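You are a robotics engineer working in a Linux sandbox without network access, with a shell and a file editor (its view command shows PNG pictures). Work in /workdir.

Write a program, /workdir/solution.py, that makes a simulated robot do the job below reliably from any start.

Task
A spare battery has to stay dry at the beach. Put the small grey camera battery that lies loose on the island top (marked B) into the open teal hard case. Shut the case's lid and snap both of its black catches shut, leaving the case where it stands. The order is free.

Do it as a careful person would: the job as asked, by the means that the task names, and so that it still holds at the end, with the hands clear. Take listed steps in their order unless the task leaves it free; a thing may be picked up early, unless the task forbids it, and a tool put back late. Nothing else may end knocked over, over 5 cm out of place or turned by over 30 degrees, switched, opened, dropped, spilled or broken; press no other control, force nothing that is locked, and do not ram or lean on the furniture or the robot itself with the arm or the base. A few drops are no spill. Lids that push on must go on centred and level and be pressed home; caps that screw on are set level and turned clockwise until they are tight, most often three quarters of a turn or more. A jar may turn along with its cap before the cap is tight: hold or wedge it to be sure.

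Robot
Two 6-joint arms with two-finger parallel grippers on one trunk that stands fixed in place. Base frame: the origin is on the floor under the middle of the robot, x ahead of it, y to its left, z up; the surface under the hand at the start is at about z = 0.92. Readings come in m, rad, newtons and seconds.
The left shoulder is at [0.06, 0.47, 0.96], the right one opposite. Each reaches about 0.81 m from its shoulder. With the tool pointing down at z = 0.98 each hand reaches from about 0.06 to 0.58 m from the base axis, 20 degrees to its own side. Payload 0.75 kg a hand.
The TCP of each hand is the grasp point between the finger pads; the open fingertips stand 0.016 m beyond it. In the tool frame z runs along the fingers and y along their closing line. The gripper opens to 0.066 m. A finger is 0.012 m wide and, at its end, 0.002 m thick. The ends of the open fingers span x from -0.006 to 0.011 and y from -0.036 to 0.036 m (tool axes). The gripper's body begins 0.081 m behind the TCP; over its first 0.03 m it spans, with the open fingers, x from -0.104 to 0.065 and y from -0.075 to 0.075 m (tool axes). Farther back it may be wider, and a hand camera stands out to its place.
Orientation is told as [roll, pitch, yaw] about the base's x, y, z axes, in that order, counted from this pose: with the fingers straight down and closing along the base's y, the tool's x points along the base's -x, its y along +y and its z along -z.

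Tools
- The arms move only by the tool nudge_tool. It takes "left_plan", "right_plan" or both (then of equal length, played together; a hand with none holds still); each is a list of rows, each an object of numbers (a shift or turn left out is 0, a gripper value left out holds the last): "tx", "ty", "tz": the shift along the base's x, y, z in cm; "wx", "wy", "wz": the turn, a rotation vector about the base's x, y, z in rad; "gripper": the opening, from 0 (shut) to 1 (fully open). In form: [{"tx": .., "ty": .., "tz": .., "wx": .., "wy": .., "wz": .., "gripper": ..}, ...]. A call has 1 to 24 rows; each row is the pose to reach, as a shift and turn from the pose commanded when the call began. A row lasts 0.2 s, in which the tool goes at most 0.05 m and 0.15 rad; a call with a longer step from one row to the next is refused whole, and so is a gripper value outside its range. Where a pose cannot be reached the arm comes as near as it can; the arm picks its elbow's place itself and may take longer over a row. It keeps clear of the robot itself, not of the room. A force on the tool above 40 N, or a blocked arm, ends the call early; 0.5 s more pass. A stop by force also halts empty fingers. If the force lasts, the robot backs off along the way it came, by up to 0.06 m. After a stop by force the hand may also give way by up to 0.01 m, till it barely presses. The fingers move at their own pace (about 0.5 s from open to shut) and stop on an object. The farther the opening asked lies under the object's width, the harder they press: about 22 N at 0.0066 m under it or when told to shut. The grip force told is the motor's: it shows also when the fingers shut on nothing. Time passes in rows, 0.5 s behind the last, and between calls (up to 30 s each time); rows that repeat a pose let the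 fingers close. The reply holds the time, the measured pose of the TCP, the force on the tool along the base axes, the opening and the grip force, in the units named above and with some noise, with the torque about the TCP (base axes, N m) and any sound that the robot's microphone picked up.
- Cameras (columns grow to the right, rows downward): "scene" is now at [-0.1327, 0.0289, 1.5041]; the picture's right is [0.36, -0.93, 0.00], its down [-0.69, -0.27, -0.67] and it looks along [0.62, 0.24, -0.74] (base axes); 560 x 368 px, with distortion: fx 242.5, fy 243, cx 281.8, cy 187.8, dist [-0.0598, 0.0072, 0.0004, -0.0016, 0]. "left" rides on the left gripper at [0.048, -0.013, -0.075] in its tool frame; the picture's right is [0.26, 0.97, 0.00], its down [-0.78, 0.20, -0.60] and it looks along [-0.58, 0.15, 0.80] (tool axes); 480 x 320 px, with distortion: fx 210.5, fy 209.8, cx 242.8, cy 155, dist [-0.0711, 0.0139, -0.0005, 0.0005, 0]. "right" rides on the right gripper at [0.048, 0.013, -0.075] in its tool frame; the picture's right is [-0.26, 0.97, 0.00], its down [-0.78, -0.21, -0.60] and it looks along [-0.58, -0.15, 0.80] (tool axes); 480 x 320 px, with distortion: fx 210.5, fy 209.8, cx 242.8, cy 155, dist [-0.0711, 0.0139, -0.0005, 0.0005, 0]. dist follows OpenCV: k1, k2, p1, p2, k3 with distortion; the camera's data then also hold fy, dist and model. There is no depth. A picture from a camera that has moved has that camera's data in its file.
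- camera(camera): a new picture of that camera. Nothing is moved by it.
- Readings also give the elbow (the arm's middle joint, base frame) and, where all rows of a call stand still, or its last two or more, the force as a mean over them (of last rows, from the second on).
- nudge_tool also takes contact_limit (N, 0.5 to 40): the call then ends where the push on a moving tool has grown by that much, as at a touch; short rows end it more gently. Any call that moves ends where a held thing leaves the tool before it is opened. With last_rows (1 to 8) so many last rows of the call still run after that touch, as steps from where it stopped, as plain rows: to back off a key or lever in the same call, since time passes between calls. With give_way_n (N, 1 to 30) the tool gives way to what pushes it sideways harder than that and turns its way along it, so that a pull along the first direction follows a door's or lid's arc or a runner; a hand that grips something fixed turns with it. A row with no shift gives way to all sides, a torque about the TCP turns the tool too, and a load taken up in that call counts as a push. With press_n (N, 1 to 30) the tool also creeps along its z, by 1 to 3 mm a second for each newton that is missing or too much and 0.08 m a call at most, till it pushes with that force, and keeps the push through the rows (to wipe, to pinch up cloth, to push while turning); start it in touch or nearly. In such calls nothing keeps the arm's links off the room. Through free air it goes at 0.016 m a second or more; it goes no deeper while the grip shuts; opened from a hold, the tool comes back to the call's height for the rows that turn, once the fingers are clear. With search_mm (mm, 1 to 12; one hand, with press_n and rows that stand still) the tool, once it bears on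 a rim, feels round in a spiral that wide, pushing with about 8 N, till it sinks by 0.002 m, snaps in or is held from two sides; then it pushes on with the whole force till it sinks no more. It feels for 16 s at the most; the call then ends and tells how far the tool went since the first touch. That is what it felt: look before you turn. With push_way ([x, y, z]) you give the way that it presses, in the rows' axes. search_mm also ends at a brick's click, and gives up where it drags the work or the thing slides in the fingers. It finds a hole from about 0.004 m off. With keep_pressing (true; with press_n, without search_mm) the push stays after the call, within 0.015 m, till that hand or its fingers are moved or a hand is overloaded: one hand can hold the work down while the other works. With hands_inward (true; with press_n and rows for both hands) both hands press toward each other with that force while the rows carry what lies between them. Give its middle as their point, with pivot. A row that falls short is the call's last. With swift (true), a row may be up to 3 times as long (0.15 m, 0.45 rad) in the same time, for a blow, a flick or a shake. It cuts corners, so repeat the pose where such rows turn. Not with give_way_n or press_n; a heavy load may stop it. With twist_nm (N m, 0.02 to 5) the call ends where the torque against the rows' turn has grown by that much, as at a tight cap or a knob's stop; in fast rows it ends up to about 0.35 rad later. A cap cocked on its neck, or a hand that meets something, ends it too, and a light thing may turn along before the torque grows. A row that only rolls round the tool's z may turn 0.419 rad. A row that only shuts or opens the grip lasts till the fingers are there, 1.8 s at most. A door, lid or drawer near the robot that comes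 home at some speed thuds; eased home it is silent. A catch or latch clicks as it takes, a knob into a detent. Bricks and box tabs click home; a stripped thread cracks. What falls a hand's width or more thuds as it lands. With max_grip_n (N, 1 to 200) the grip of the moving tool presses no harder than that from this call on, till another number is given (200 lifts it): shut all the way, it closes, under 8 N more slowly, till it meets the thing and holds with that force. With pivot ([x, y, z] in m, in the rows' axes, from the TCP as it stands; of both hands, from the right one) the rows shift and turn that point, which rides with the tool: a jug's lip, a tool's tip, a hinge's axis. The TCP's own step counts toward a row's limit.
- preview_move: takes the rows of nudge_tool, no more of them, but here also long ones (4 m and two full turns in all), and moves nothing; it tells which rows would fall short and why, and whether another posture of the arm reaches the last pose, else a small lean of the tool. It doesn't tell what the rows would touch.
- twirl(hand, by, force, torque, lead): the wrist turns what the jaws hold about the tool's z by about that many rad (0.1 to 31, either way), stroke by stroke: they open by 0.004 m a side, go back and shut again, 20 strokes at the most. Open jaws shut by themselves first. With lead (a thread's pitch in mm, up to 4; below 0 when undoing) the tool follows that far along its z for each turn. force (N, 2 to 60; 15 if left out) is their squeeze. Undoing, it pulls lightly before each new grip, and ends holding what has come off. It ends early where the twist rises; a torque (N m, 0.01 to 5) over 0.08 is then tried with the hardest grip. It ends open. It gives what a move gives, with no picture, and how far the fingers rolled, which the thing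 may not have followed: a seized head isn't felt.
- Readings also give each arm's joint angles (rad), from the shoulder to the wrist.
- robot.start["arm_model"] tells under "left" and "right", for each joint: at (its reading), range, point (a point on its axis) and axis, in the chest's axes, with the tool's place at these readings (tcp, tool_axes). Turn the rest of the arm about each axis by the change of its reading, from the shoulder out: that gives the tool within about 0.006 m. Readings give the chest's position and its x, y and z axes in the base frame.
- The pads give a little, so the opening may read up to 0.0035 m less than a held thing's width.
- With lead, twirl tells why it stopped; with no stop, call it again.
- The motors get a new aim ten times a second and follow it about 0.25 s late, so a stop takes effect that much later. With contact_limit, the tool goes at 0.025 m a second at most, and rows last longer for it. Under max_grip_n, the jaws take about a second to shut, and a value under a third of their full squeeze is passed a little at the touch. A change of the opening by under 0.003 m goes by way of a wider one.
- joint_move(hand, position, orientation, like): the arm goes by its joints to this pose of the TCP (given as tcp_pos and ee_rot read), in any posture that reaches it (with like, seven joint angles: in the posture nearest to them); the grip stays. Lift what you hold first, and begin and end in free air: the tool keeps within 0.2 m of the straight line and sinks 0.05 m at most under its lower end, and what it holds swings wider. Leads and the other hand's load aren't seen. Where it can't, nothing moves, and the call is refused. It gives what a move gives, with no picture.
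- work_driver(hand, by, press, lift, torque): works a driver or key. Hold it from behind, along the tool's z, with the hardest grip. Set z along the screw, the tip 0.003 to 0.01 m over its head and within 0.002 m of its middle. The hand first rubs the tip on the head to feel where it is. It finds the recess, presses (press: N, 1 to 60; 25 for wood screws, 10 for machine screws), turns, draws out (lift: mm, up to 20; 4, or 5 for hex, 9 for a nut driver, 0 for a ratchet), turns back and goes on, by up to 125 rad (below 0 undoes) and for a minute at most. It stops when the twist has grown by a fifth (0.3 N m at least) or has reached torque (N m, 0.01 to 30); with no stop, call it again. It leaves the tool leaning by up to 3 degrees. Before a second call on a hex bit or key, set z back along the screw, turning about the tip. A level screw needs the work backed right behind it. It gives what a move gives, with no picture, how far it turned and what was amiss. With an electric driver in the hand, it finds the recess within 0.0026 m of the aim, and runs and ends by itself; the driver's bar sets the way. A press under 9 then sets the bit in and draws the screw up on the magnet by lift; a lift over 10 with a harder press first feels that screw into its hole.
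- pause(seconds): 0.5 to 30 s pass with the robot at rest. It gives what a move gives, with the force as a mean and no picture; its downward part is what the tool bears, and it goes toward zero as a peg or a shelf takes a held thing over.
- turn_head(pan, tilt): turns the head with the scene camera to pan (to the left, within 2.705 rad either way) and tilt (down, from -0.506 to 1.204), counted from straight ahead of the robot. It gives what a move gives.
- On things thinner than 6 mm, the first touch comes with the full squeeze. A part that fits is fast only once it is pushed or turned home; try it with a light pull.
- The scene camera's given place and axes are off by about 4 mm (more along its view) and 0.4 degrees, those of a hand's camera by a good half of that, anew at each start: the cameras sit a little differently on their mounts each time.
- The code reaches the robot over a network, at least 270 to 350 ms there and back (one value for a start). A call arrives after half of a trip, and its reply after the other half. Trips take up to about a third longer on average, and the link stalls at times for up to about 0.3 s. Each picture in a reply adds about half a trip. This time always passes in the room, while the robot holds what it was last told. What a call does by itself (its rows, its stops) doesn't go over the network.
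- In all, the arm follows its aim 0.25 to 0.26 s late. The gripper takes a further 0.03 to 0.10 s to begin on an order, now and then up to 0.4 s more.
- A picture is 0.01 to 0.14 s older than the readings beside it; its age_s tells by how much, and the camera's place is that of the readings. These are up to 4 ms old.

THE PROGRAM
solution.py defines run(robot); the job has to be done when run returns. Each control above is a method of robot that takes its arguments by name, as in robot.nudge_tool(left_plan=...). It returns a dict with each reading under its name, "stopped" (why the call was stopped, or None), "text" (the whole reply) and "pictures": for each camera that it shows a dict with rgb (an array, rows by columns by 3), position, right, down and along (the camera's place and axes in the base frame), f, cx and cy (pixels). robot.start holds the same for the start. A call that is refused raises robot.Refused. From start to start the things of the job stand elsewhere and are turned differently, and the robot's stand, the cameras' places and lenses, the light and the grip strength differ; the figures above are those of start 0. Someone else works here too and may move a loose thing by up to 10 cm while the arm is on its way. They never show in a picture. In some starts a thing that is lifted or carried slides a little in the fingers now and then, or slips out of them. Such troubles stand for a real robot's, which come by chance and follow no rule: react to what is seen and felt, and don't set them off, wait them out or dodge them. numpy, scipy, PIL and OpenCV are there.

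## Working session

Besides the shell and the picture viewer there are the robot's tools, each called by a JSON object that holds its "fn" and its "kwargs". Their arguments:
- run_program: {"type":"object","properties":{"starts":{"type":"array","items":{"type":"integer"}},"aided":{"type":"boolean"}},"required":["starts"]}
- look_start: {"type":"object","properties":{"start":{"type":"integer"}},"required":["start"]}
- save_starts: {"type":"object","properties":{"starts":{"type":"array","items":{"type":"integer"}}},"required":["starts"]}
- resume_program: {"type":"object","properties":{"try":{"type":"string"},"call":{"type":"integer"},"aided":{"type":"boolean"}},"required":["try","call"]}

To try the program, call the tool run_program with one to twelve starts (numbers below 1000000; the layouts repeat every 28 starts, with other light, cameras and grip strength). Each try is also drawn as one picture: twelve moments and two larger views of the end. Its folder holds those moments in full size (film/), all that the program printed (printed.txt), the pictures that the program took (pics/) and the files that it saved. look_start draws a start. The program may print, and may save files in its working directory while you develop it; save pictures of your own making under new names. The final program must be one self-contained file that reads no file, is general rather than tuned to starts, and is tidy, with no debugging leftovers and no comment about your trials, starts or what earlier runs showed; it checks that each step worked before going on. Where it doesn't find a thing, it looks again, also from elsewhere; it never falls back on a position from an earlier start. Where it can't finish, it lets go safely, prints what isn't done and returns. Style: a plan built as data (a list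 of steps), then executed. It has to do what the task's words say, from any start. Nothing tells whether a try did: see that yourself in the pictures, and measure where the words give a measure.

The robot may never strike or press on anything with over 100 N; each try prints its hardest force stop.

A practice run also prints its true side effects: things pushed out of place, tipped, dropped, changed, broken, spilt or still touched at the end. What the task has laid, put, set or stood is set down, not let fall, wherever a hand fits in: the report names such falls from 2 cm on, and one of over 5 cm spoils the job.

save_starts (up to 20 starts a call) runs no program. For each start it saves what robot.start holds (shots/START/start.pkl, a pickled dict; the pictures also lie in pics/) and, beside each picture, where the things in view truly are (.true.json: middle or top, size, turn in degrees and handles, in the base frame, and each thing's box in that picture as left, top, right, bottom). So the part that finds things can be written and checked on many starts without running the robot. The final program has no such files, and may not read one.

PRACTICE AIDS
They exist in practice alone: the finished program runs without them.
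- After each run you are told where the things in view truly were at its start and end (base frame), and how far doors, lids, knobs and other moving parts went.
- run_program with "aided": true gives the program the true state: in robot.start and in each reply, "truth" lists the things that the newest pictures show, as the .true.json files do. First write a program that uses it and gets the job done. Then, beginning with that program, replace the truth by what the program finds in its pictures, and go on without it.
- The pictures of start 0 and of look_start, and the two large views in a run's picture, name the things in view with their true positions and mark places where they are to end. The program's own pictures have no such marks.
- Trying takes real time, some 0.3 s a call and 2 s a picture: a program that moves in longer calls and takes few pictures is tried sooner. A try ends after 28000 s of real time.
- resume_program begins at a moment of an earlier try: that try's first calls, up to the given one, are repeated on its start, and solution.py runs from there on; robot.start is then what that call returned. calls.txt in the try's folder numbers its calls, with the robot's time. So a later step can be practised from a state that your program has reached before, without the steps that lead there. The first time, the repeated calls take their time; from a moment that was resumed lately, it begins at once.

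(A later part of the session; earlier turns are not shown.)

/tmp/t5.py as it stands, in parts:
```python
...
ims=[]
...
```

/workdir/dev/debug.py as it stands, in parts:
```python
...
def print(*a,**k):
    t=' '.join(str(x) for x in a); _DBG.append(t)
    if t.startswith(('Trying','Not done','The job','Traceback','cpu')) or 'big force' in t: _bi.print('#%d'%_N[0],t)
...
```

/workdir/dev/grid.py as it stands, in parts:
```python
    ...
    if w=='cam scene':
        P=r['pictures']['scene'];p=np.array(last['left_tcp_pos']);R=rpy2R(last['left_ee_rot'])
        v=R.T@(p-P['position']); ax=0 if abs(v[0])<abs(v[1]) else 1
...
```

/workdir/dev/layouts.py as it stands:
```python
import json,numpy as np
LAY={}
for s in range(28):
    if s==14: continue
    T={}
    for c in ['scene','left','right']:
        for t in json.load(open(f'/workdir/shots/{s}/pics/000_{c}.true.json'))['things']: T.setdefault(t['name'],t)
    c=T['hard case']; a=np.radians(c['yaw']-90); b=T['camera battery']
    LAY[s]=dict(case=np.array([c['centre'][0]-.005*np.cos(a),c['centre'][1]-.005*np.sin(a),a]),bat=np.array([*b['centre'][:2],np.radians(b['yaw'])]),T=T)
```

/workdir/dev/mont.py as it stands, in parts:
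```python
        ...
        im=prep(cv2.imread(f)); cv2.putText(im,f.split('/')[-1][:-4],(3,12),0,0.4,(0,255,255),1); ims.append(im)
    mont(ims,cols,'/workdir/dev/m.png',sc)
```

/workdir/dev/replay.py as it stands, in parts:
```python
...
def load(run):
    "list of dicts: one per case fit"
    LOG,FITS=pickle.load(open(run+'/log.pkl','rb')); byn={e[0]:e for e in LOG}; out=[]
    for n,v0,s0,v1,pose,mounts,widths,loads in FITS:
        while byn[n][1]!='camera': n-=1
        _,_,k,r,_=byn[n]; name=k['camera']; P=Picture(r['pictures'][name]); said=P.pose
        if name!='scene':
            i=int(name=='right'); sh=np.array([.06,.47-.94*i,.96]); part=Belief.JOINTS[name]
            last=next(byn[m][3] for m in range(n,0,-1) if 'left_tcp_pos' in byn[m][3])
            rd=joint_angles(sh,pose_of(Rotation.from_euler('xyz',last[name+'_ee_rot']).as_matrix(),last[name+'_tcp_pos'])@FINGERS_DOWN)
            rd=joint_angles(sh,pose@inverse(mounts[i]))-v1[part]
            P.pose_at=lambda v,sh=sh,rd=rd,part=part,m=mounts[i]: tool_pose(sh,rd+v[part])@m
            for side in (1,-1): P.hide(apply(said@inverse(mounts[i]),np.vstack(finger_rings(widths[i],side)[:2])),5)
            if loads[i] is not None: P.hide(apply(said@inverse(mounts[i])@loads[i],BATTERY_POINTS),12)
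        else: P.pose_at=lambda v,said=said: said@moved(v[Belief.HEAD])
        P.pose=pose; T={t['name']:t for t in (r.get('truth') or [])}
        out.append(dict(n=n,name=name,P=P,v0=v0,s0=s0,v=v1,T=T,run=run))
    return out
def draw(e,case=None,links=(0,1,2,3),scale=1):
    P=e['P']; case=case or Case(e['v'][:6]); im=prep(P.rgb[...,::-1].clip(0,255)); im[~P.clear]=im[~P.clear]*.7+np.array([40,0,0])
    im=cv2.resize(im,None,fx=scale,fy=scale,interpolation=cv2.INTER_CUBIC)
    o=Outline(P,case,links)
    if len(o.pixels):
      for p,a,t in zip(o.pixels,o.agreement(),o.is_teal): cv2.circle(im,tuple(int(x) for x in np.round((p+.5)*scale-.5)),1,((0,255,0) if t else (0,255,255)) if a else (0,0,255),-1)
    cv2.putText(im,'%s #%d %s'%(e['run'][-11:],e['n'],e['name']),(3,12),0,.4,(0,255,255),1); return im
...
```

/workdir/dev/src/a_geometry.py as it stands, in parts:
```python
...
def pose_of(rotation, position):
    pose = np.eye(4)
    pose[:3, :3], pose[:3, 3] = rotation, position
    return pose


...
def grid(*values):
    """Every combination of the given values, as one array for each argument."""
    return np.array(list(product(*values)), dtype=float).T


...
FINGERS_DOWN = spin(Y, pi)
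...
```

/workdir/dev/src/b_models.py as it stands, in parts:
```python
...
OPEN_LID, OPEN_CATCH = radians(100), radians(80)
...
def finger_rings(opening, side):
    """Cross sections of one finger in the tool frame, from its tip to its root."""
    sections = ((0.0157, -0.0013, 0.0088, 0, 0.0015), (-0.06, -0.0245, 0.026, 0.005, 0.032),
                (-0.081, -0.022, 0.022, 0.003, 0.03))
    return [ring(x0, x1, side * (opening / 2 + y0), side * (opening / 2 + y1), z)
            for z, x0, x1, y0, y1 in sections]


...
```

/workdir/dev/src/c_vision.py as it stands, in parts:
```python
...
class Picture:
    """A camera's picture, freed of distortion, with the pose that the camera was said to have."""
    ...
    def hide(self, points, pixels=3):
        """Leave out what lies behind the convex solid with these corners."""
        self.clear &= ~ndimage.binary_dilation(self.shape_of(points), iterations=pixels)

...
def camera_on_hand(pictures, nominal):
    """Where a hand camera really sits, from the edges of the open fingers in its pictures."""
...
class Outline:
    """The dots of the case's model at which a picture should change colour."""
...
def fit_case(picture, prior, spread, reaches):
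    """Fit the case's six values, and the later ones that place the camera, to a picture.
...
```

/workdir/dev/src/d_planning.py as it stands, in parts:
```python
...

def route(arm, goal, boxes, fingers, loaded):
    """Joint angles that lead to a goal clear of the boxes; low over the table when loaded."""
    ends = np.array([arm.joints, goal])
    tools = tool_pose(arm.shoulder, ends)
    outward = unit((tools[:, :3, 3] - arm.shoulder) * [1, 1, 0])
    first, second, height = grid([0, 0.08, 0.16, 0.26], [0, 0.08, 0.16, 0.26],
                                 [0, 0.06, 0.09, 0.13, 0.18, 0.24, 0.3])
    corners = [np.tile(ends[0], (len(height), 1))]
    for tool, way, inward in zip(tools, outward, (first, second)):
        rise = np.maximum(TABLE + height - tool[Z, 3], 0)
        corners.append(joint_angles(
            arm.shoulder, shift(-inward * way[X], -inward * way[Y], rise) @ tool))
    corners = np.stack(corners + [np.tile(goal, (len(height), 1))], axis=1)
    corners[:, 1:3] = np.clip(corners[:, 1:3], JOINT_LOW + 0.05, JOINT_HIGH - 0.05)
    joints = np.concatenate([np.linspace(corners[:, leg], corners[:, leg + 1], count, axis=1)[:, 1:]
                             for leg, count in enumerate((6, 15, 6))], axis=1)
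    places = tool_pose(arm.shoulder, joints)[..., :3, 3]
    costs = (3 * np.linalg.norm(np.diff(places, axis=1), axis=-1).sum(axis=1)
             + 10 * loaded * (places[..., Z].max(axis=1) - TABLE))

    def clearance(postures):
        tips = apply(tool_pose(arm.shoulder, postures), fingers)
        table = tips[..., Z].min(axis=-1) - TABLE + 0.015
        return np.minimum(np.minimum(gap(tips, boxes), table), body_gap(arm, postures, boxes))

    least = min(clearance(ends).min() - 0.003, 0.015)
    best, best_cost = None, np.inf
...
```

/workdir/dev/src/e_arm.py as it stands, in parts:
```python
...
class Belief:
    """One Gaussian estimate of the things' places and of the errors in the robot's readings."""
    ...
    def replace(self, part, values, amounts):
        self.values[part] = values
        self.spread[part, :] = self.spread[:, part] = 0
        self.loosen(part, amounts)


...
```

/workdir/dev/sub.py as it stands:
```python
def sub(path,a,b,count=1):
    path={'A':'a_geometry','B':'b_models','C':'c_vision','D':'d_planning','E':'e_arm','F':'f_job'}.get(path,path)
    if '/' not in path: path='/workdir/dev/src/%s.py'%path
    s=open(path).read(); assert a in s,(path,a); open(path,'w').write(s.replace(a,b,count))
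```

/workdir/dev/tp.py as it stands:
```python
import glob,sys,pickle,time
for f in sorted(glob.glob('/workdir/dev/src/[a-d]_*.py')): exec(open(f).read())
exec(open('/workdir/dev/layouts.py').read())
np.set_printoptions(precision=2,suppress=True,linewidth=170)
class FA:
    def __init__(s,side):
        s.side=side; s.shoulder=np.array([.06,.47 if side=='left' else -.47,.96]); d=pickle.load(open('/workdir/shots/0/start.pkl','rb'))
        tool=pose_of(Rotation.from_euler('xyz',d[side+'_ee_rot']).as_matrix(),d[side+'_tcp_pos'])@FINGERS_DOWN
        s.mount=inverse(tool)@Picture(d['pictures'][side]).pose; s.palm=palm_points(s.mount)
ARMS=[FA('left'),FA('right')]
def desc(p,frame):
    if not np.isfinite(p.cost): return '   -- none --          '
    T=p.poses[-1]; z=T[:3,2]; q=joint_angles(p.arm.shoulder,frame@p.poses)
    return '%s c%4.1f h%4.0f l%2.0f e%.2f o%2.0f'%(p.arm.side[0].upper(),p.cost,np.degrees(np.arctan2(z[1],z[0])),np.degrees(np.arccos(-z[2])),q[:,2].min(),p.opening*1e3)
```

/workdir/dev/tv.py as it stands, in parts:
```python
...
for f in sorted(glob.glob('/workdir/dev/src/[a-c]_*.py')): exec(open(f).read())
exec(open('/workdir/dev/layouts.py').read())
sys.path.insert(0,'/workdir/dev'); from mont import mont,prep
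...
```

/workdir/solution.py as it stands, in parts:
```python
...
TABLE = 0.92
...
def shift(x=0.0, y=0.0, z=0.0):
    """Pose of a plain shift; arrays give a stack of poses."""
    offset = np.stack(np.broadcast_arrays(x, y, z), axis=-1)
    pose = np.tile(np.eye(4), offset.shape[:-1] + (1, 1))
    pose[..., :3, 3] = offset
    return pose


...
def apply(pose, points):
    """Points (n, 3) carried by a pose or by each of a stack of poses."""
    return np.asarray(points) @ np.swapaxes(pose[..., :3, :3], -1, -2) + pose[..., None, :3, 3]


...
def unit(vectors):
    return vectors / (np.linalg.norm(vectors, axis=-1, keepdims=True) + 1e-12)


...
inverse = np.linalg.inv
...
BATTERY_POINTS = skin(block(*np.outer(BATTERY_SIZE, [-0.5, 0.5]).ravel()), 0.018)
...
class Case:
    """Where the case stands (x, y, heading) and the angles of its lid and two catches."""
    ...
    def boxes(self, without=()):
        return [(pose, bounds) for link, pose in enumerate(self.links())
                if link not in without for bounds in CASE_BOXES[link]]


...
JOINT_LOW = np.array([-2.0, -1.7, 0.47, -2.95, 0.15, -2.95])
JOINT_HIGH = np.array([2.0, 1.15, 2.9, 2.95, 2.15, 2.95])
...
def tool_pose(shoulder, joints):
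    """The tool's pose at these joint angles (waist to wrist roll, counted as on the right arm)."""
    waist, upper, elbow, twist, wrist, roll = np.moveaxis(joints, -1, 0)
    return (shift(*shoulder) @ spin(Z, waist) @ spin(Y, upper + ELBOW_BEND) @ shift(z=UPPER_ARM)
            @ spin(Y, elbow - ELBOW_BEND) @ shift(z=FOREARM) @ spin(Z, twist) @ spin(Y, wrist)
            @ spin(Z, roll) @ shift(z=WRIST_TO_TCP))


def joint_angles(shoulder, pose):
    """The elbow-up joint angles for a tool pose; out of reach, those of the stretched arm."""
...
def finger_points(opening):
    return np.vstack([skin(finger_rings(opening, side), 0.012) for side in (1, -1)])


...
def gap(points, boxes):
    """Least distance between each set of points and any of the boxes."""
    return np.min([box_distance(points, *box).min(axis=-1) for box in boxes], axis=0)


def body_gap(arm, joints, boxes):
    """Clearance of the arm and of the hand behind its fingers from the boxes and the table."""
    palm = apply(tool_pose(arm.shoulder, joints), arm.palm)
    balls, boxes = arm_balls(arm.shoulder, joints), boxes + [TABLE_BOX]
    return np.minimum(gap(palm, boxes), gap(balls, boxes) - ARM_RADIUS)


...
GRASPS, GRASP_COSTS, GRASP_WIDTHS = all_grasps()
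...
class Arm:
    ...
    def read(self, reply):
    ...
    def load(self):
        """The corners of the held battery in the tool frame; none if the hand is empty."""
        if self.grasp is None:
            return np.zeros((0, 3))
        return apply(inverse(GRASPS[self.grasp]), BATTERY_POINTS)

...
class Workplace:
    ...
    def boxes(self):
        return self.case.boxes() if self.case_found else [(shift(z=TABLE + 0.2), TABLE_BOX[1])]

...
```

```bash
cd /workdir; cat dev/src/c_vision.py | sed -n 1,230p
```

```text
# ---------------------------------------------------------------------------- pictures

class Picture:
    """A camera's picture, freed of distortion, with the pose that the camera was said to have."""

    def __init__(self, data):
        height, width = data["rgb"].shape[:2]
        lens = np.array([[data["f"], 0, data["cx"]], [0, data.get("fy", data["f"]), data["cy"]],
                         [0, 0, 1]])
        self.f, self.middle = 0.96 * data["f"], np.array([data["cx"], data["cy"]])
        pinhole = np.array([[self.f, 0, data["cx"]], [0, self.f, data["cy"]], [0, 0, 1]])
        maps = cv2.initUndistortRectifyMap(lens, np.array(data.get("dist", np.zeros(5)), float),
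                                           None, pinhole, (width, height), cv2.CV_32FC1)
        self.rgb = cv2.remap(np.ascontiguousarray(data["rgb"]), *maps, cv2.INTER_CUBIC,
                             borderMode=cv2.BORDER_REPLICATE).astype(np.float32)
        self.clear = ((maps[0] > 1) & (maps[0] < width - 2)
                      & (maps[1] > 1) & (maps[1] < height - 2))
        axes = np.array([data["right"], data["down"], data["along"]]).T
        self.pose = pose_of(Rotation.from_matrix(axes).as_matrix(), data["position"])

        red, green, blue = np.moveaxis(self.rgb, -1, 0)
        self.grey = (red + green + blue) / 3
        total = 3 * self.grey + 30
        self.cyan = np.minimum(green, blue) - red
        self.cool = (blue - red) / total
        self.blue = np.minimum(blue - green, blue - red) / total
        self.teal = (self.cyan / total > 0.03) & (self.blue < 0.02 + 0.3 * self.cyan / total)

    def project(self, points, pose=None):
        """Pixels of points, as seen from the camera's pose or from the given ones."""
        local = apply(inverse(self.pose if pose is None else pose), points)
        return self.middle + self.f * local[..., :2] / np.maximum(local[..., 2:], 1e-3)

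    def rays(self, pixels):
        local = np.c_[(np.atleast_2d(pixels) - self.middle) / self.f, np.ones(np.size(pixels) // 2)]
        return local @ self.pose[:3, :3].T

    def on_level(self, pixels, height):
        """Where the rays through pixels meet a level plane."""
        rays = self.rays(pixels)
        reach = (height - self.pose[2, 3]) / np.minimum(rays[:, 2:], -1e-3)
        return self.pose[:3, 3] + reach * rays

    def shape_of(self, points):
        """Mask of the convex solid with these corners."""
        mask = np.zeros(self.grey.shape, np.uint8)
        corners = np.clip(self.project(points), -4000, 4000)
        cv2.fillConvexPoly(mask, cv2.convexHull(np.round(corners * 8).astype(np.int32)), 1, shift=3)
        return mask > 0

    def hide(self, points, pixels=3):
        """Leave out what lies behind the convex solid with these corners."""
        self.clear &= ~ndimage.binary_dilation(self.shape_of(points), iterations=pixels)

    def shows(self, pixels):
        return sample(self.clear.astype(np.float32), pixels, "constant") > 0.99


def sample(image, pixels, mode="nearest"):
    return ndimage.map_coordinates(image, [pixels[..., 1], pixels[..., 0]], order=1, mode=mode)


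def find_edges(image, pixels, normals, reach):
    """The steepest fall of the image along each normal: its offset in pixels, and its size."""
    steps = np.arange(-reach - 1, reach + 1.01, 0.5)
    profile = sample(image, pixels[:, None] + steps[:, None] * normals[:, None])
    fall = profile[:, :-4] - profile[:, 4:]
    peak = (fall * (1 - 0.4 * np.abs(steps[2:-2]) / reach)).argmax(axis=1)
    inner = np.clip(peak, 1, fall.shape[1] - 2)
    before, top, after = (fall[np.arange(len(fall)), inner + k] for k in (-1, 0, 1))
    fine = np.clip(0.25 * (before - after) / np.minimum(before - 2 * top + after, -1e-6), -.5, .5)
    return steps[inner + 2] + fine, np.where(peak == inner, top, 0.0)


def solve(misfit, values, prior, spread, noise):
    """Values that make the misfits small without straying from a prior, and their covariance."""
    errors, change, weight_of_prior = misfit(values), np.zeros(len(values)), inverse(spread)
    slopes = np.stack([(misfit(values + step) - errors) / 1e-5
                       for step in 1e-5 * np.eye(len(values))], axis=1)
    for _ in range(8):
        weights = min(1.0, 40 / len(errors)) / (noise ** 2 + (errors + slopes @ change) ** 2)
        covariance = inverse(weight_of_prior + slopes.T @ (weights[:, None] * slopes))
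        change = -covariance @ (slopes.T @ (weights * errors) + weight_of_prior @ (values - prior))
    return values + change, covariance


def moved(values):
    """Pose of a small shift (first three values) and turn (last three)."""
    return pose_of(Rotation.from_rotvec(values[3:]).as_matrix(), values[:3])


def camera_on_hand(pictures, nominal):
    """Where a hand camera really sits, from the edges of the open fingers in its pictures."""
    along = np.linspace(0.1, 0.9, 12)[:, None]
    dots, ways, inward = [], [], []
    for side in (1, -1):
        chain = np.array([(-0.0153, 0.0033, -0.03), (-0.0013, 0, 0.0157), (0.0088, 0, 0.0157),
                          (0.0088, 0.001, 0.0157), (0.0185, 0.0192, -0.03)])
        chain = (chain + [0, FULL_OPENING / 2, 0]) * [1, side, 1]
        for a, b in zip(chain[[0, 1, 3]], chain[[1, 2, 4]]):
            dots.append(a + along * (b - a))
            ways.append(np.tile(unit(b - a), (len(along), 1)))
            inward.append(np.tile(chain.mean(axis=0), (len(along), 1)))
    dots, ways, inward = np.vstack(dots), np.vstack(ways), np.vstack(inward)
    lens, dark = pictures[0], -np.mean([np.log(p.grey + 10) for p in pictures], axis=0)
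    values, spread = np.zeros(6), np.diag(np.r_[0.002, 0.002, 0.003, 0.002, 0.002, 0.003] ** 2)
    for reach in (16, 10, 6, 4, 3, 2):
        camera = nominal @ moved(values)
        pixels = lens.project(dots, camera)
        normals = unit(lens.project(dots + 1e-4 * ways, camera) - pixels)[:, ::-1] * [1, -1]
        normals *= np.sign(np.sum(normals * (pixels - lens.project(inward, camera)), 1))[:, None]
        offset, fall = find_edges(dark, pixels, normals, reach)
        seen, found = fall > 0.1, pixels + offset[:, None] * normals
        if seen.mean() < 0.5:
            return nominal
        values, _ = solve(lambda v: np.sum((lens.project(dots, nominal @ moved(v)) - found)
                                           * normals, axis=1)[seen],
                          values, np.zeros(6), spread, reach / 6)
    return nominal @ moved(values)


# ---------------------------------------------------------------------------- seeing the case

DOT_LINK = np.concatenate([[piece.link] * len(piece.dots) for piece in CASE_PIECES])
DOTS = np.vstack([piece.dots for piece in CASE_PIECES])
DOT_WAYS = np.vstack([piece.ways for piece in CASE_PIECES])


def case_dots(case, which, nudge=0.0):
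    links = np.array(case.links())[DOT_LINK[which]]
    local = DOTS[which] + nudge * DOT_WAYS[which]
    return np.einsum("nij,nj->ni", links[:, :3, :3], local) + links[:, :3, 3]


def cast(case, eye, rays):
    """Colour and distance of what each ray meets first on the case."""
    links = case.links()
    reach = np.array([piece.first_hit(apply(inverse(links[piece.link]), [eye])[0],
                                      rays @ links[piece.link][:3, :3]) for piece in CASE_PIECES])
    colours = np.array([piece.colour for piece in CASE_PIECES])[reach.argmin(axis=0)]
    return np.where(np.isfinite(reach.min(axis=0)), colours, NOTHING), reach.min(axis=0)


class Outline:
    """The dots of the case's model at which a picture should change colour."""

    def __init__(self, picture, case, links=(TRAY, LID) + CATCHES):
        which, eye = np.flatnonzero(np.isin(DOT_LINK, links)), picture.pose[:3, 3]
        which = which[picture.shows(picture.project(case_dots(case, which)))]
        dots, ahead = case_dots(case, which), case_dots(case, which, 1e-4)
        distance, rays = np.linalg.norm(dots - eye, axis=1), unit(dots - eye)
        across = unit(np.cross(rays, ahead - dots))
        sides = [cast(case, eye, rays + across * pixels / picture.f)
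                 for pixels in (0.02, -0.02, 1.5, -1.5)]
        (one, reach_one), (other, reach_other), (far_one, _), (far_other, _) = sides
        keep = ((one != other) & (one == far_one) & (other == far_other)
                & (np.abs(np.minimum(reach_one, reach_other) - distance) < 0.0015))
        self.is_teal = ((one == TEAL) | (other == TEAL))[keep]
        outward = np.where(other[keep] == np.where(self.is_teal, TEAL, BLACK), 1, -1)
        self.picture, self.which, self.pixels = picture, which[keep], picture.project(dots[keep])
        normals = unit(picture.project(ahead[keep]) - self.pixels)[:, ::-1] * [1, -1]
        sideways = picture.project((dots + 1e-4 * across)[keep]) - self.pixels
        self.normals = normals * (outward * np.sign(np.sum(normals * sideways, axis=1)))[:, None]

    def match(self, reach):
        """How far off the picture's edges lie from the dots, and at which dots there is one."""
        teal = find_edges(self.picture.cyan, self.pixels, self.normals, reach)
        black = find_edges(-self.picture.grey, self.pixels, self.normals, reach)
        found = np.where(self.is_teal, teal[1] > 4, black[1] > 8)
        return np.where(self.is_teal, teal[0], black[0]), found

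    def agreement(self):
        offset, found = self.match(3)
        return found & (np.abs(offset) < 1.3)


def teal_shape(picture, case):
    """Mask of where the case should look teal."""
    tray, lid = case.links()[:2]
    mask = picture.shape_of(apply(lid, CASE_PIECES[1].corners))
    if apply(inverse(lid), [picture.pose[:3, 3]])[0, Z] < 0:
        mask &= ~picture.shape_of(apply(lid, CASE_PIECES[2].corners))
    return (mask | picture.shape_of(apply(tray, CASE_PIECES[0].corners))) & picture.clear


def overlap(mask, other):
    return np.count_nonzero(mask & other) / max(1, np.count_nonzero(mask | other))


def teal_patch(picture):
    """The largest patch of teal that lies over the part of the table within reach."""
    labels, count = ndimage.label(ndimage.binary_dilation(picture.teal, iterations=3))
    best = np.zeros_like(picture.teal)
    for label in 1 + np.argsort(-np.bincount(labels.ravel(), minlength=count + 1)[1:])[:6]:
        patch = picture.teal & picture.clear & (labels == label)
        if patch.sum() > max(150, best.sum()):
            x, y, _ = picture.on_level(np.argwhere(patch).mean(axis=0)[::-1], TABLE + 0.05)[0]
            if 0.1 < x < 0.95 and abs(y) < 0.65:
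                best = patch
    return best


def rough_cases(picture, headings, lid_angles, catch_angles):
    """Stands of the case, best first, at which its model covers the picture's teal patch."""
    patch = teal_patch(picture)
    if not patch.any():
        return []
    middle = picture.on_level(np.argwhere(patch).mean(axis=0)[::-1], TABLE + 0.05)[0, :2]
    scored = []
    for heading, lid in product(headings, lid_angles):
        case = Case(np.r_[middle, heading, lid, catch_angles])
        for _ in range(2):
            drawn = cv2.moments(teal_shape(picture, case).astype(np.uint8), True)
            pixel = np.array([drawn["m10"], drawn["m01"]]) / max(drawn["m00"], 1)
            case.values[:2] += middle - picture.on_level(pixel, TABLE + 0.05)[0, :2]
        scored.append((overlap(teal_shape(picture, case), patch), case))
    return [case for _, case in sorted(scored, key=lambda pair: -pair[0])]


def teal_offset(picture, case, reach):
    """The shift in pixels that lays the case's model best on the picture's teal."""
    seen = np.where(picture.clear, picture.teal - 0.5, 0).astype(np.float32)
    drawn = teal_shape(picture, case).astype(np.float32)
    score = cv2.matchTemplate(np.pad(seen, reach), drawn, cv2.TM_CCORR)
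    rows, columns = np.indices(score.shape) - reach
    score -= 0.05 * drawn.sum() * (rows ** 2 + columns ** 2) / reach ** 2
    return np.array(cv2.minMaxLoc(score)[3], float) - reach


def fit_case(picture, prior, spread, reaches):
```

```bash
cd /workdir; cmp solution.py dev/final_024.py && echo same; cat > dev/rt4.py <<'EOF'
exec(open('/workdir/dev/tp.py').read())
cases=pickle.load(open('/tmp/rt3_1.pkl','rb'))+pickle.load(open('/tmp/rt3_2.pkl','rb'))
bad=[c for c in cases if c[-1]=='FAIL' or c[-1].startswith('30')]
arm=ARMS[0]
for side,j,goal,cv,g,r in bad[::4]:
    case=Case(cv); boxes=case.boxes()
    fingers=np.vstack([finger_points(GRASP_WIDTHS[g]),apply(inverse(GRASPS[g]),BATTERY_POINTS)])
    T=tool_pose(arm.shoulder,goal); way=unit((T[:3,3]-arm.shoulder)*[1,1,0])
    print(r,'goal',goal,T[:3,3])
    for inward in (-0.04,0,0.08):
        row=[]
        for h in (0.1,0.14,0.18,0.21,0.24,0.3):
            P=shift(-inward*way[0],-inward*way[1],max(TABLE+h-T[2,3],0))@T; q=joint_angles(arm.shoulder,P); qc=np.clip(q,JOINT_LOW+.05,JOINT_HIGH-.05)
            Tq=tool_pose(arm.shoulder,qc)
            row.append('e%.2f w%.2f f%3.0f b%3.0f'%(q[2],q[4],1e3*gap(apply(Tq,fingers),boxes),1e3*body_gap(arm,qc,boxes)))
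        print('  ',inward,' | '.join(row))
EOF
python3 dev/rt4.py
```

```text
same
FAIL goal [-0.29  0.69  0.77 -0.53  1.7   1.58] [0.54 0.23 1.01]
   -0.04 e0.20 w1.93 f -2 b  5 | e0.20 w1.98 f -2 b 27 | e0.20 w2.03 f -7 b 28 | e0.20 w2.06 f -7 b 26 | e0.20 w2.09 f -7 b 37 | e0.20 w2.15 f -6 b 58
   0 e0.74 w1.72 f 21 b 30 | e0.46 w1.90 f 20 b 38 | e0.20 w2.06 f -6 b 30 | e0.20 w2.09 f -7 b 38 | e0.20 w2.12 f -6 b 50 | e0.20 w2.18 f -6 b 72
   0.08 e1.32 w1.54 f -7 b  8 | e1.19 w1.65 f -7 b 42 | e1.03 w1.78 f -5 b 75 | e0.88 w1.88 f  4 b 94 | e0.66 w2.01 f 34 b116 | e0.20 w2.26 f 11 b 92
FAIL goal [-0.29  0.61  0.91 -0.52  1.62  1.56] [0.53 0.22 1.01]
   -0.04 e0.20 w1.91 f -2 b  5 | e0.20 w1.96 f -2 b 34 | e0.20 w2.01 f  1 b 35 | e0.20 w2.04 f -2 b 34 | e0.20 w2.07 f -5 b 44 | e0.20 w2.13 f -7 b 67
   0 e0.88 w1.64 f 21 b 29 | e0.68 w1.78 f 27 b 45 | e0.20 w2.04 f  4 b 39 | e0.20 w2.07 f -0 b 46 | e0.20 w2.11 f -4 b 60 | e0.20 w2.16 f -7 b 81
   0.08 e1.40 w1.49 f -7 b 13 | e1.28 w1.60 f -6 b 43 | e1.12 w1.72 f -7 b 78 | e0.98 w1.82 f  4 b 97 | e0.80 w1.93 f 33 b119 | e0.20 w2.24 f 18 b103
FAIL goal [-0.28  0.68  0.79 -0.53  1.7   1.59] [0.54 0.23 1.01]
   -0.04 e0.20 w1.94 f -1 b  6 | e0.20 w1.99 f -3 b 27 | e0.20 w2.03 f -7 b 25 | e0.20 w2.07 f -7 b 24 | e0.20 w2.10 f -6 b 35 | e0.20 w2.15 f -7 b 56
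   0 e0.76 w1.72 f 20 b 26 | e0.49 w1.89 f 22 b 39 | e0.20 w2.07 f -6 b 27 | e0.20 w2.10 f -7 b 36 | e0.20 w2.13 f -7 b 48 | e0.20 w2.19 f -4 b 70
   0.08 e1.33 w1.54 f -7 b  5 | e1.20 w1.66 f -7 b 41 | e1.04 w1.78 f -7 b 73 | e0.89 w1.88 f  3 b 91 | e0.68 w2.01 f 32 b114 | e0.20 w2.26 f 10 b 90
30/12 goal [-0.31  0.6   0.85 -0.26  1.72 -1.49] [0.53 0.27 1.02]
   -0.04 e0.20 w2.01 f -1 b 16 | e0.20 w2.07 f 15 b 22 | e0.20 w2.12 f 16 b 35 | e0.20 w2.15 f 19 b 39 | e0.20 w2.19 f 19 b 43 | e0.20 w2.25 f 17 b 64
   0 e0.84 w1.73 f 41 b 35 | e0.60 w1.90 f 46 b 54 | e0.20 w2.15 f 21 b 41 | e0.20 w2.19 f 21 b 45 | e0.20 w2.23 f 20 b 55 | e0.20 w2.29 f 17 b 77
   0.08 e1.37 w1.54 f -6 b  6 | e1.23 w1.67 f -5 b 35 | e1.07 w1.81 f -7 b 75 | e0.91 w1.93 f  5 b105 | e0.69 w2.07 f 30 b133 | e0.20 w2.37 f 16 b108
FAIL goal [-0.32  0.73  0.69 -0.53  1.74  1.58] [0.53 0.21 1.01]
   -0.04 e0.20 w1.94 f -2 b  0 | e0.20 w1.99 f -2 b 23 | e0.20 w2.03 f -7 b 28 | e0.20 w2.07 f -7 b 26 | e0.20 w2.10 f -5 b 36 | e0.20 w2.15 f -6 b 57
   0 e0.66 w1.77 f 22 b 34 | e0.20 w2.02 f -4 b 33 | e0.20 w2.06 f -7 b 31 | e0.20 w2.10 f -7 b 38 | e0.20 w2.13 f -7 b 49 | e0.20 w2.19 f -5 b 70
   0.08 e1.28 w1.56 f -7 b 11 | e1.15 w1.68 f -7 b 43 | e0.99 w1.80 f -7 b 77 | e0.82 w1.91 f  4 b 96 | e0.58 w2.05 f 34 b118 | e0.20 w2.26 f 10 b 91
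FAIL goal [-0.29  0.62  0.82 -0.26  1.72 -1.55] [0.54 0.27 1.02]
   -0.04 e0.20 w1.99 f  1 b 20 | e0.20 w2.05 f 14 b 24 | e0.20 w2.10 f 13 b 30 | e0.20 w2.14 f 14 b 31 | e0.20 w2.17 f 13 b 38 | e0.20 w2.24 f 10 b 57
   0 e0.81 w1.73 f 39 b 28 | e0.55 w1.91 f 42 b 49 | e0.20 w2.13 f 17 b 32 | e0.20 w2.17 f 16 b 40 | e0.20 w2.21 f 14 b 50 | e0.20 w2.27 f  9 b 68
   0.08 e1.35 w1.53 f -7 b  3 | e1.22 w1.66 f -6 b 34 | e1.05 w1.80 f -7 b 74 | e0.88 w1.92 f  5 b104 | e0.66 w2.07 f 30 b132 | e0.20 w2.36 f  7 b103
FAIL goal [-0.3   0.63  0.87 -0.52  1.65  1.59] [0.53 0.22 1.01]
   -0.04 e0.20 w1.93 f -1 b  4 | e0.20 w1.98 f -2 b 32 | e0.20 w2.02 f -1 b 37 | e0.20 w2.06 f -3 b 37 | e0.20 w2.09 f -6 b 45 | e0.20 w2.15 f -6 b 66
   0 e0.85 w1.68 f 22 b 33 | e0.63 w1.82 f 29 b 49 | e0.20 w2.06 f  2 b 41 | e0.20 w2.09 f -1 b 47 | e0.20 w2.12 f -3 b 59 | e0.20 w2.18 f -6 b 80
   0.08 e1.38 w1.52 f -7 b 13 | e1.25 w1.63 f -6 b 43 | e1.10 w1.75 f -6 b 78 | e0.95 w1.85 f  4 b 98 | e0.76 w1.97 f 34 b119 | e0.20 w2.26 f 18 b102
```

```bash
cd /workdir; cat dev/sub.py; cp -r dev/src dev/src_024; python3 - <<'EOF'
import sys; sys.path.insert(0,'dev')
from sub import sub
sub('D','''def route(arm, goal, boxes, fingers, loaded):
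    """Joint angles that lead to a goal clear of the boxes; low over the table when loaded."""
    ends = np.array([arm.joints, goal])
    tools = tool_pose(arm.shoulder, ends)
    outward = unit((tools[:, :3, 3] - arm.shoulder) * [1, 1, 0])
    first, second, height = grid([0, 0.08, 0.16, 0.26], [0, 0.08, 0.16, 0.26],
                                 [0, 0.06, 0.09, 0.13, 0.18, 0.24, 0.3])
    corners = [np.tile(ends[0], (len(height), 1))]
    for tool, way, inward in zip(tools, outward, (first, second)):
        rise = np.maximum(TABLE + height - tool[Z, 3], 0)
        corners.append(joint_angles(
            arm.shoulder, shift(-inward * way[X], -inward * way[Y], rise) @ tool))
    corners = np.stack(corners + [np.tile(goal, (len(height), 1))], axis=1)
    corners[:, 1:3] = np.clip(corners[:, 1:3], JOINT_LOW + 0.05, JOINT_HIGH - 0.05)
    joints''','''def raised(arm, joints, height):
    """Postures with the hand at a height or above, each with its cost.

    The hand rises as it is, drawn in more or less, or else the whole arm swings up at the shoulder.
    """
    tool = tool_pose(arm.shoulder, joints)
    outward, rise = (tool[:3, 3] - arm.shoulder)[:2], max(TABLE + height - tool[Z, 3], 0)
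    drawn_in = shift(*np.outer(-unit(outward), [0, 0.08, 0.16, 0.26]), rise) @ tool
    swung = joints - np.arctan2(rise, np.linalg.norm(outward)) * np.eye(6)[1]
    postures = np.vstack([joint_angles(arm.shoulder, drawn_in), swung])
    return zip(np.clip(postures, JOINT_LOW + 0.05, JOINT_HIGH - 0.05), [0, 0, 0, 0, 0.5])


def route(arm, goal, boxes, fingers, loaded):
    """Joint angles that lead to a goal clear of the boxes; low over the table when loaded."""
    ends = np.array([arm.joints, goal])
    ways = [([ends[0], first, second, goal], first_cost + second_cost)
            for height in (0, 0.06, 0.09, 0.13, 0.18, 0.24, 0.3)
            for (first, first_cost), (second, second_cost)
            in product(*(raised(arm, end, height) for end in ends))]
    corners, costs = map(np.array, zip(*ways))
    joints''')
sub('D','''    costs = (3 * np.linalg.norm(np.diff(places, axis=1), axis=-1).sum(axis=1)
             + 10 * loaded''','''    costs += (3 * np.linalg.norm(np.diff(places, axis=1), axis=-1).sum(axis=1)
              + 10 * loaded''')
EOF
cat > dev/rt5.py <<'EOF'
exec(open('/workdir/dev/tp.py').read())
cases=pickle.load(open('/tmp/rt3_1.pkl','rb'))+pickle.load(open('/tmp/rt3_2.pkl','rb'))
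arm=ARMS[0]; out=[]
for side,j,goal,cv,g,r in cases[::2]:
    case=Case(cv); boxes=case.boxes(); arm.joints=j
    fingers=np.vstack([finger_points(GRASP_WIDTHS[g]),apply(inverse(GRASPS[g]),BATTERY_POINTS)])
    t=time.time()
    try:
        c=route(arm,goal,boxes,fingers,True)
        js=np.concatenate([np.linspace(a,b,30) for a,b in zip([arm.joints,*c[:-1]],c)])
        T=tool_pose(arm.shoulder,js); cl=np.minimum(gap(apply(T,fingers),boxes),body_gap(arm,js,boxes))
        n='%.0f/%.0f'%(100*(T[:,2,3].max()-TABLE),1e3*cl.min())
    except Setback: n='FAIL'
    out.append('%s>%s'%(r,n) if r!=n else r)
print(*out,'t %.1f'%(time.time()-t))
EOF
python3 dev/rt5.py; sed -n 230,381p dev/src/c_vision.py
```

```text
def sub(path,a,b,count=1):
    path={'A':'a_geometry','B':'b_models','C':'c_vision','D':'d_planning','E':'e_arm','F':'f_job'}.get(path,path)
    if '/' not in path: path='/workdir/dev/src/%s.py'%path
    s=open(path).read(); assert a in s,(path,a); open(path,'w').write(s.replace(a,b,count))
24/23 24/23 24/22 24/22 25/19 25/24 25/18 25/18 24/25 24/23 24/25 24/24 24/25 24/25 25/20 25/21 24/29 24/30 24/21 24/20 25/29 25/29 FAIL>28/20 FAIL>28/20 25/21 24/25 25/26 25/27 24/15 24/21 24/21 24/20 25/23 24/22 25/20 25/15 FAIL>28/20 FAIL>28/20 24/24 25/20 26/18>28/33 24/18 24/22 24/21 24/22 24/23 FAIL>28/17 FAIL>28/17 24/15 25/15 24/24 24/20 24/27 24/28 FAIL>28/21 FAIL>28/21 24/26 24/27 25/20 25/18 24/26 25/31 30/12>28/31 30/11>28/30 25/27 25/27 FAIL>28/21 FAIL>28/20 24/27 24/27 24/25 24/22 25/24 25/18 24/27 24/28 24/17 30/14>28/31 26/23 26/21 t 1.1
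def fit_case(picture, prior, spread, reaches):
    """Fit the case's six values, and the later ones that place the camera, to a picture.

    Returns the share of the outline that the picture bears out, the values and their covariance.
    """
    values, covariance = prior, spread
    for count, reach in enumerate(reaches):
        picture.pose = picture.pose_at(values)
        case = Case(values[:6])
        outline = Outline(picture, case)
        offset, found = outline.match(reach)
        if count == 0:
            offset, found = outline.normals @ teal_offset(picture, case, reach), outline.is_teal
        elif reach > 3:
            found &= outline.is_teal
        if found.sum() < 25:
            return 0.0, prior, spread
        which, normals = outline.which[found], outline.normals[found]
        edges = outline.pixels[found] + offset[found, None] * normals

        def misfit(v):
            pixels = picture.project(case_dots(Case(v[:6]), which), picture.pose_at(v))
            return np.sum((pixels - edges) * normals, axis=1)

        values, covariance = solve(misfit, values, prior, spread, max(0.4, reach / 6))
    picture.pose = picture.pose_at(values)
    outline = Outline(picture, Case(values[:6]))
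    if outline.is_teal.sum() < 20:
        return 0.0, prior, spread
    agreement = outline.agreement()
    return max(agreement.mean(), agreement[outline.is_teal].mean()), values, covariance


def catch_angle(picture, case, link):
    """The angle at which a catch's outline agrees best with the picture; None if it is hidden."""
    angles = degrees_from(0, 80, 2.5)
    agreements = [Outline(picture, case.with_angle(link, angle), [link]).agreement()
                  for angle in angles]
    best = np.argmax([np.sum(agreement - 0.4) for agreement in agreements])
    return angles[best] if agreements[best].sum() >= 8 else None


# ---------------------------------------------------------------------------- seeing the battery

@cache
def label_pattern(blur):
    """Points on and around the battery's label, with how blue and how bright each should look."""
    y, x = np.mgrid[-28:28.1:0.5, -36:36.1:0.5]

    def patch(x0, x1, y0, y1):
        return 1.0 * ((x >= x0) & (x <= x1) & (y >= y0) & (y <= y1))

    letter = patch(-25, -17.5, -4, 5)
    cool = 0.3 * patch(-25, 25, -17, 17) + 0.7 * patch(-25, -16, -17, 17) - 0.5 * letter
    bright = (letter + 0.6 * patch(-13, 19, 8, 12.5) + 0.35 * patch(-13, 22, -0.5, 2.3)
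              + 0.35 * patch(-13, 20, -9.5, -6.7))
    step = max(2, int(1.5e3 * blur))
    points = 1e-3 * np.stack([x, y, 0 * x], axis=-1)[::step, ::step].reshape(-1, 3)
    return points, *(ndimage.gaussian_filter(image, 2e3 * blur)[::step, ::step].ravel()
                     for image in (cool, bright, bright[::-1]))


def likeness(seen, pattern, trend):
    """Correlation of sampled values with a pattern, after a smooth trend is taken from both."""
    basis = np.linalg.qr(trend)[0]
    seen, pattern = (values - values @ basis @ basis.T for values in (seen, pattern))
    return unit(seen) @ unit(pattern)


def label_score(picture, spot):
    """A function that tells how well the picture shows the label at poses near a spot.

    Both large faces of the battery bear the label, one of them mirrored.
    """
    sight = picture.pose[:3, 3] - spot
    points, cool, *prints = label_pattern(round(max(0.0009, np.linalg.norm(sight) / picture.f), 4))
    face = (np.abs(points[:, X]) < 0.0235) & (np.abs(points[:, Y]) < 0.0155)
    plane = np.c_[np.ones(len(points)), points[:, :2]]

    def score(poses):
        pixels = picture.project(apply(poses, points))
        grey = sample(picture.grey, pixels[..., face, :])
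        match = (0.6 * likeness(sample(picture.cool, pixels), cool, plane[:, :1])
                 + 0.4 * np.maximum(*(likeness(grey, text[face], plane[face]) for text in prints)))
        return match * np.clip(4 * poses[..., :3, Z] @ unit(sight), 0, 1)
    return score


def find_label(picture, wanted, stance, close):
    """How well the label of a battery in this stance shows (1 at best), and the label's pose.

    Only places for which wanted(point) holds are tried. From close by, the label's distance is
    taken from its size in the picture, else from the table's height.
    """
    blue = ndimage.gaussian_filter(picture.blue, 1.0)
    peaks = ((blue == ndimage.maximum_filter(blue, 7)) & picture.clear
             & (blue > ndimage.uniform_filter(blue, 31) + 0.02))
    pixels = [pixel for pixel in np.argwhere(peaks)[np.argsort(-blue[peaks])][:, ::-1]
              if wanted(picture.on_level(pixel, TABLE + BATTERY_SIZE[Z])[0])]
    heading, aside = grid(degrees_from(0, 350, 10), np.linspace(-0.012, 0.012, 7))
    labels = spin(Z, heading) @ stance @ LABEL
    bands = (labels @ shift(-0.0205, aside))[:, :3, 3]
    guesses, found = [], [(0.0, None)]
    for pixel in pixels[:10 if close else 30]:
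        spots = picture.on_level(pixel, TABLE + bands[:, 2:])
        score, poses = label_score(picture, spots[0]), shift(*(spots - bands).T) @ labels
        scores = score(poses)
        guesses.append((scores.max(), poses[scores.argmax()], score))
    for _, guess, score in sorted(guesses, key=lambda guess: -guess[0])[:3]:
        ray = unit(guess[:3, 3] - picture.pose[:3, 3])

        def label(x, y, turn, depth=0.0):
            return pose_of(spin(Z, turn / 30)[:3, :3] @ guess[:3, :3],
                           guess[:3, 3] + [x / 1e3, y / 1e3, 0] + ray * depth / 3e2)

        simplex = 2 * np.eye(4 + close, 3 + close, -1)
        result = minimize(lambda v: 0.002 * np.sum(v[3:] ** 2) - score(label(*v)), simplex[0],
                          method="Nelder-Mead",
                          options={"initial_simplex": simplex, "xatol": 0.05, "fatol": 1e-4})
        found.append((-result.fun, label(*result.x)))
    return max(found, key=lambda pair: pair[0])


def shows_in_tray(picture, case):
    """Whether something of the battery's size that is not teal shows inside the tray."""
    mouth = picture.shape_of(apply(case.pose, ring(-0.055, 0.055, -0.09, 0.09, 0.05)))
    lid = case.links()[LID]
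    if apply(inverse(lid), [picture.pose[:3, 3]])[0, Z] > 0:
        mouth &= ~picture.shape_of(apply(lid, CASE_PIECES[1].corners))
    labels = ndimage.label(ndimage.binary_opening(mouth & picture.clear & ~picture.teal))[0]
    largest = np.bincount(labels.ravel(), minlength=2)[1:].max()
    area = largest * (apart(picture.pose, case.pose) / picture.f) ** 2
    return 0.3 < area / (BATTERY_SIZE[X] * BATTERY_SIZE[Y]) < 3


def bare_spots(picture, battery):
    """Places on the table that look like the top round the battery, with room on all sides."""
    cell = 0.005
    x, y = np.mgrid[0.15:0.8:cell, -0.45:0.45:cell]
    points = np.stack([x, y, np.full_like(x, TABLE)], axis=-1)
    pixels = picture.project(points.reshape(-1, 3)).reshape(x.shape + (2,))
    red, green, blue = (sample(picture.rgb[..., k], pixels) for k in range(3))
    total, distance = red + green + blue + 30, np.hypot(x - battery[X], y - battery[Y])
    bare = picture.shows(pixels)
    around = bare & (distance > 0.06) & (distance < 0.15)
    for look, tolerance in (((red - green) / total, 0.07), (np.log(total), 0.6)):
        bare = bare & (np.abs(look - np.median(look[around])) < tolerance)
    labels = ndimage.label(ndimage.binary_opening(bare | (distance < 0.06), iterations=2))[0]
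    room = cell * ndimage.distance_transform_edt(labels == labels.flat[distance.argmin()])
    return points[::4, ::4][room[::4, ::4] > 0.04]
```

View /workdir/runs/024_start8400/pics/060_left.png

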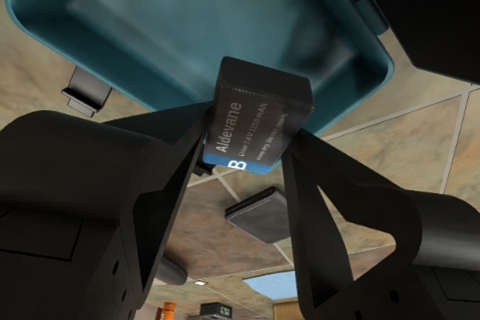

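```bash
cd /workdir; cat > dev/f60.py <<'EOF'
exec(open('/workdir/dev/replay.py').read()); exec(open('/workdir/dev/layouts.py').read())
import json; from PIL import Image
def pic(path):
    d=json.load(open(path+'.json')); d=d.get('camera',d) if isinstance(d.get('camera'),dict) else d
    d['rgb']=np.array(Image.open(path+'.png').convert('RGB')); return d
R='/workdir/runs/024_start8400/pics/'
print({k:v for k,v in pic(R+'060_left').items() if k!='rgb'})
d0=pickle.load(open('/workdir/shots/0/start.pkl','rb'))
tool=pose_of(Rotation.from_euler('xyz',d0['left_ee_rot']).as_matrix(),d0['left_tcp_pos'])@FINGERS_DOWN
nom=inverse(tool)@Picture(d0['pictures']['left']).pose
mount=camera_on_hand([Picture(pic(R+'000_left')),Picture(pic(R+'006_left'))],nom)
sh=np.array([.06,.47,.96]); ims=[]
for name in ('060_left','098_left'):
    P=Picture(pic(R+name)); said=P.pose; rd=joint_angles(sh,said@inverse(nom)); part=Belief.JOINTS['left']
    P.pose_at=lambda v: tool_pose(sh,rd+v[part])@mount
    for side in (1,-1): P.hide(apply(said@inverse(mount),np.vstack(finger_rings(.034,side)[:2])),5)
    P.hide(apply(said@inverse(mount)@inverse(GRASPS[2]),BATTERY_POINTS),12)
    b=Belief(); b.replace(Belief.CASE,np.r_[LAY[0]['case'],OPEN_LID,OPEN_CATCH,OPEN_CATCH],[.004,.004,.02,.03,.03,.03])
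    P.pose=P.pose_at(b.values); ims.append(draw(dict(P=P,v=b.values,run='prior',n=0,name=name)))
    for reaches in ((40,20,12,8,5,3,3),(10,8,5,3,3)):
        q,v,s=fit_case(P,b.values,b.spread,reaches); P.pose=P.pose_at(v)
        print(name,round(q,2),Outline(P,Case(v[:6])).is_teal.sum(),(v[part]*1e3).round(),((v[:3]-b.values[:3])*1e3).round(),np.degrees(v[3:6]))
        ims.append(draw(dict(P=P,v=v,run='q%.2f'%q,n=0,name=name)))
cv2.imwrite('dev/m.png',np.vstack([np.hstack(ims[:3]),np.hstack(ims[3:])]).astype(np.uint8))
EOF
python3 dev/f60.py
```

```text
{'position': [0.5178, 0.2128, 1.0993], 'right': [-0.9456, 0.3242, -0.0262], 'down': [0.2255, 0.7115, 0.6655], 'along': [0.2344, 0.6234, -0.7459], 'f': 210.5, 'cx': 242.8, 'cy': 155.0, 'fy': 209.8, 'dist': [-0.0711, 0.0139, -0.0005, 0.0005, 0], 'model': 'radial', 'age_s': 0.053}
060_left 0.49 135 [-16.  -2.  -7.  18.  34.  58.] [-3.  4. 16.] [97.7 77.8 80. ]
060_left 0.26 121 [-11.   9.   6.  45.  33.  22.] [-2.  3.  6.] [98.5 79.3 80. ]
098_left 0.84 192 [  1.   1.   1. -11.  -4.  94.] [ 1. -3. 27.] [99.  80.2 80. ]
098_left 0.24 195 [-6.  3.  2.  5. -5. 45.] [ 1. -0. 12.] [98.9 80.1 80. ]
```

View /workdir/dev/m.png

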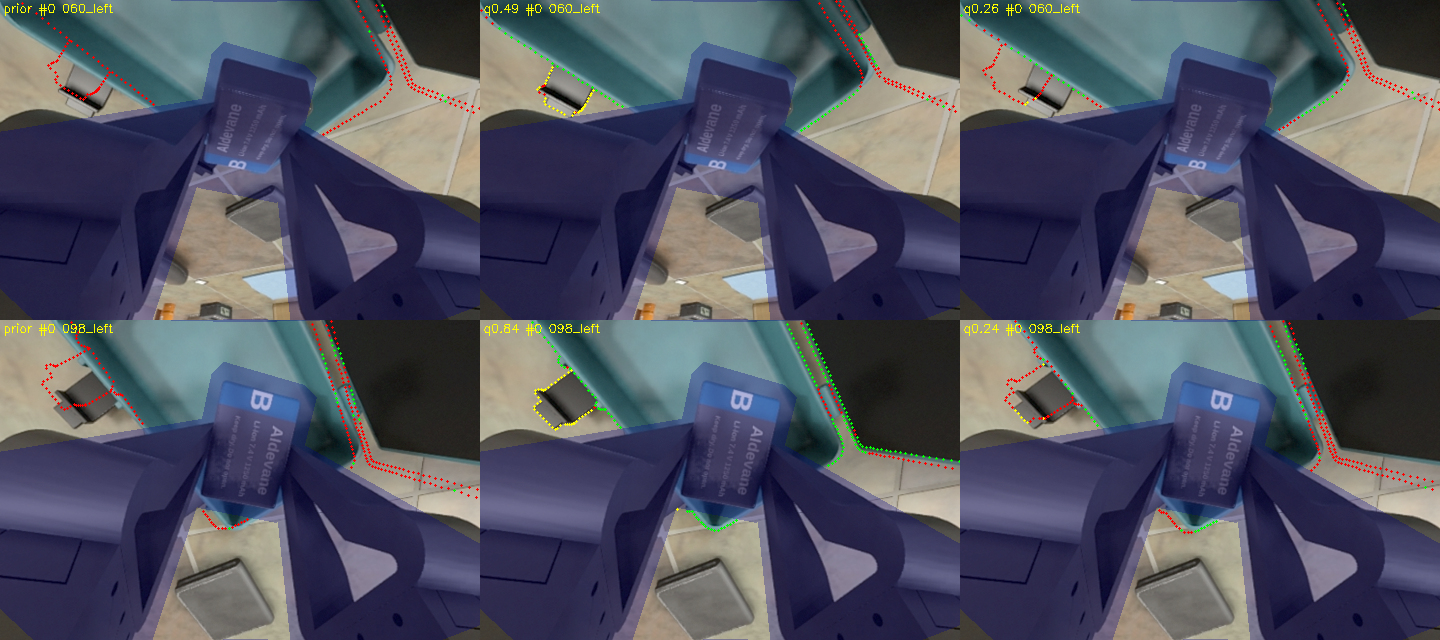

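```bash
cd /workdir; sed -i 's/for reaches in ((40,20,12,8,5,3,3),(10,8,5,3,3)):/for reaches in ((40,20,12,8,5,3,3),(40,20,20,16,12,8,5,3,3),(40,30,24,20,16,12,10,8,5,3,3),(40,30,30,20,20,12,12,8,5,3,3)):/; s/^cv2.imwrite.*//' dev/f60.py; python3 dev/f60.py | tail -8; ls runs/*/log.pkl | wc -l; ls runs/*/log.pkl | tail -30 | tr '\n' ' '; df -h /workdir | tail -1
```

```text
060_left 0.49 135 [-16.  -2.  -7.  18.  34.  58.] [-3.  4. 16.] [97.7 77.8 80. ]
060_left 0.45 135 [-21.  -2.  -6.  32.  31.  56.] [-2.  5. 15.] [98.3 79.6 80. ]
060_left 0.74 116 [-1. -1.  2. -8.  3. 89.] [-0. -2. 30.] [100.5  78.2  80. ]
060_left 0.74 116 [-1. -1.  2. -8.  3. 89.] [-0. -2. 30.] [100.5  78.2  80. ]
098_left 0.84 192 [  1.   1.   1. -11.  -4.  94.] [ 1. -3. 27.] [99.  80.2 80. ]
098_left 0.83 192 [  1.   1.   1. -11.  -4.  94.] [ 1. -3. 27.] [99.  80.2 80. ]
098_left 0.84 192 [  1.   1.   1. -11.  -4.  94.] [ 1. -3. 27.] [99.  80.2 80. ]
098_left 0.83 192 [  1.   1.   1. -11.  -4.  94.] [ 1. -3. 27.] [99.  80.2 80. ]
54
runs/016_start13/log.pkl runs/016_start15/log.pkl runs/016_start16/log.pkl runs/016_start17/log.pkl runs/016_start18/log.pkl runs/016_start19/log.pkl runs/016_start20/log.pkl runs/017_start21/log.pkl runs/017_start22/log.pkl runs/017_start23/log.pkl runs/017_start24/log.pkl runs/017_start25/log.pkl runs/017_start26/log.pkl runs/017_start27/log.pkl runs/019_start1/log.pkl runs/019_start18/log.pkl runs/019_start27/log.pkl runs/019_start3/log.pkl runs/019_start9/log.pkl runs/021_start1/log.pkl runs/021_start10/log.pkl runs/021_start20/log.pkl runs/021_start24/log.pkl runs/021_start27/log.pkl runs/021_start9/log.pkl runs/022_start10/log.pkl runs/022_start20/log.pkl runs/022_start24/log.pkl runs/022_start27/log.pkl runs/022_start9/log.pkl /dev/vda        252G  2.4G   79G   3%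 /
```

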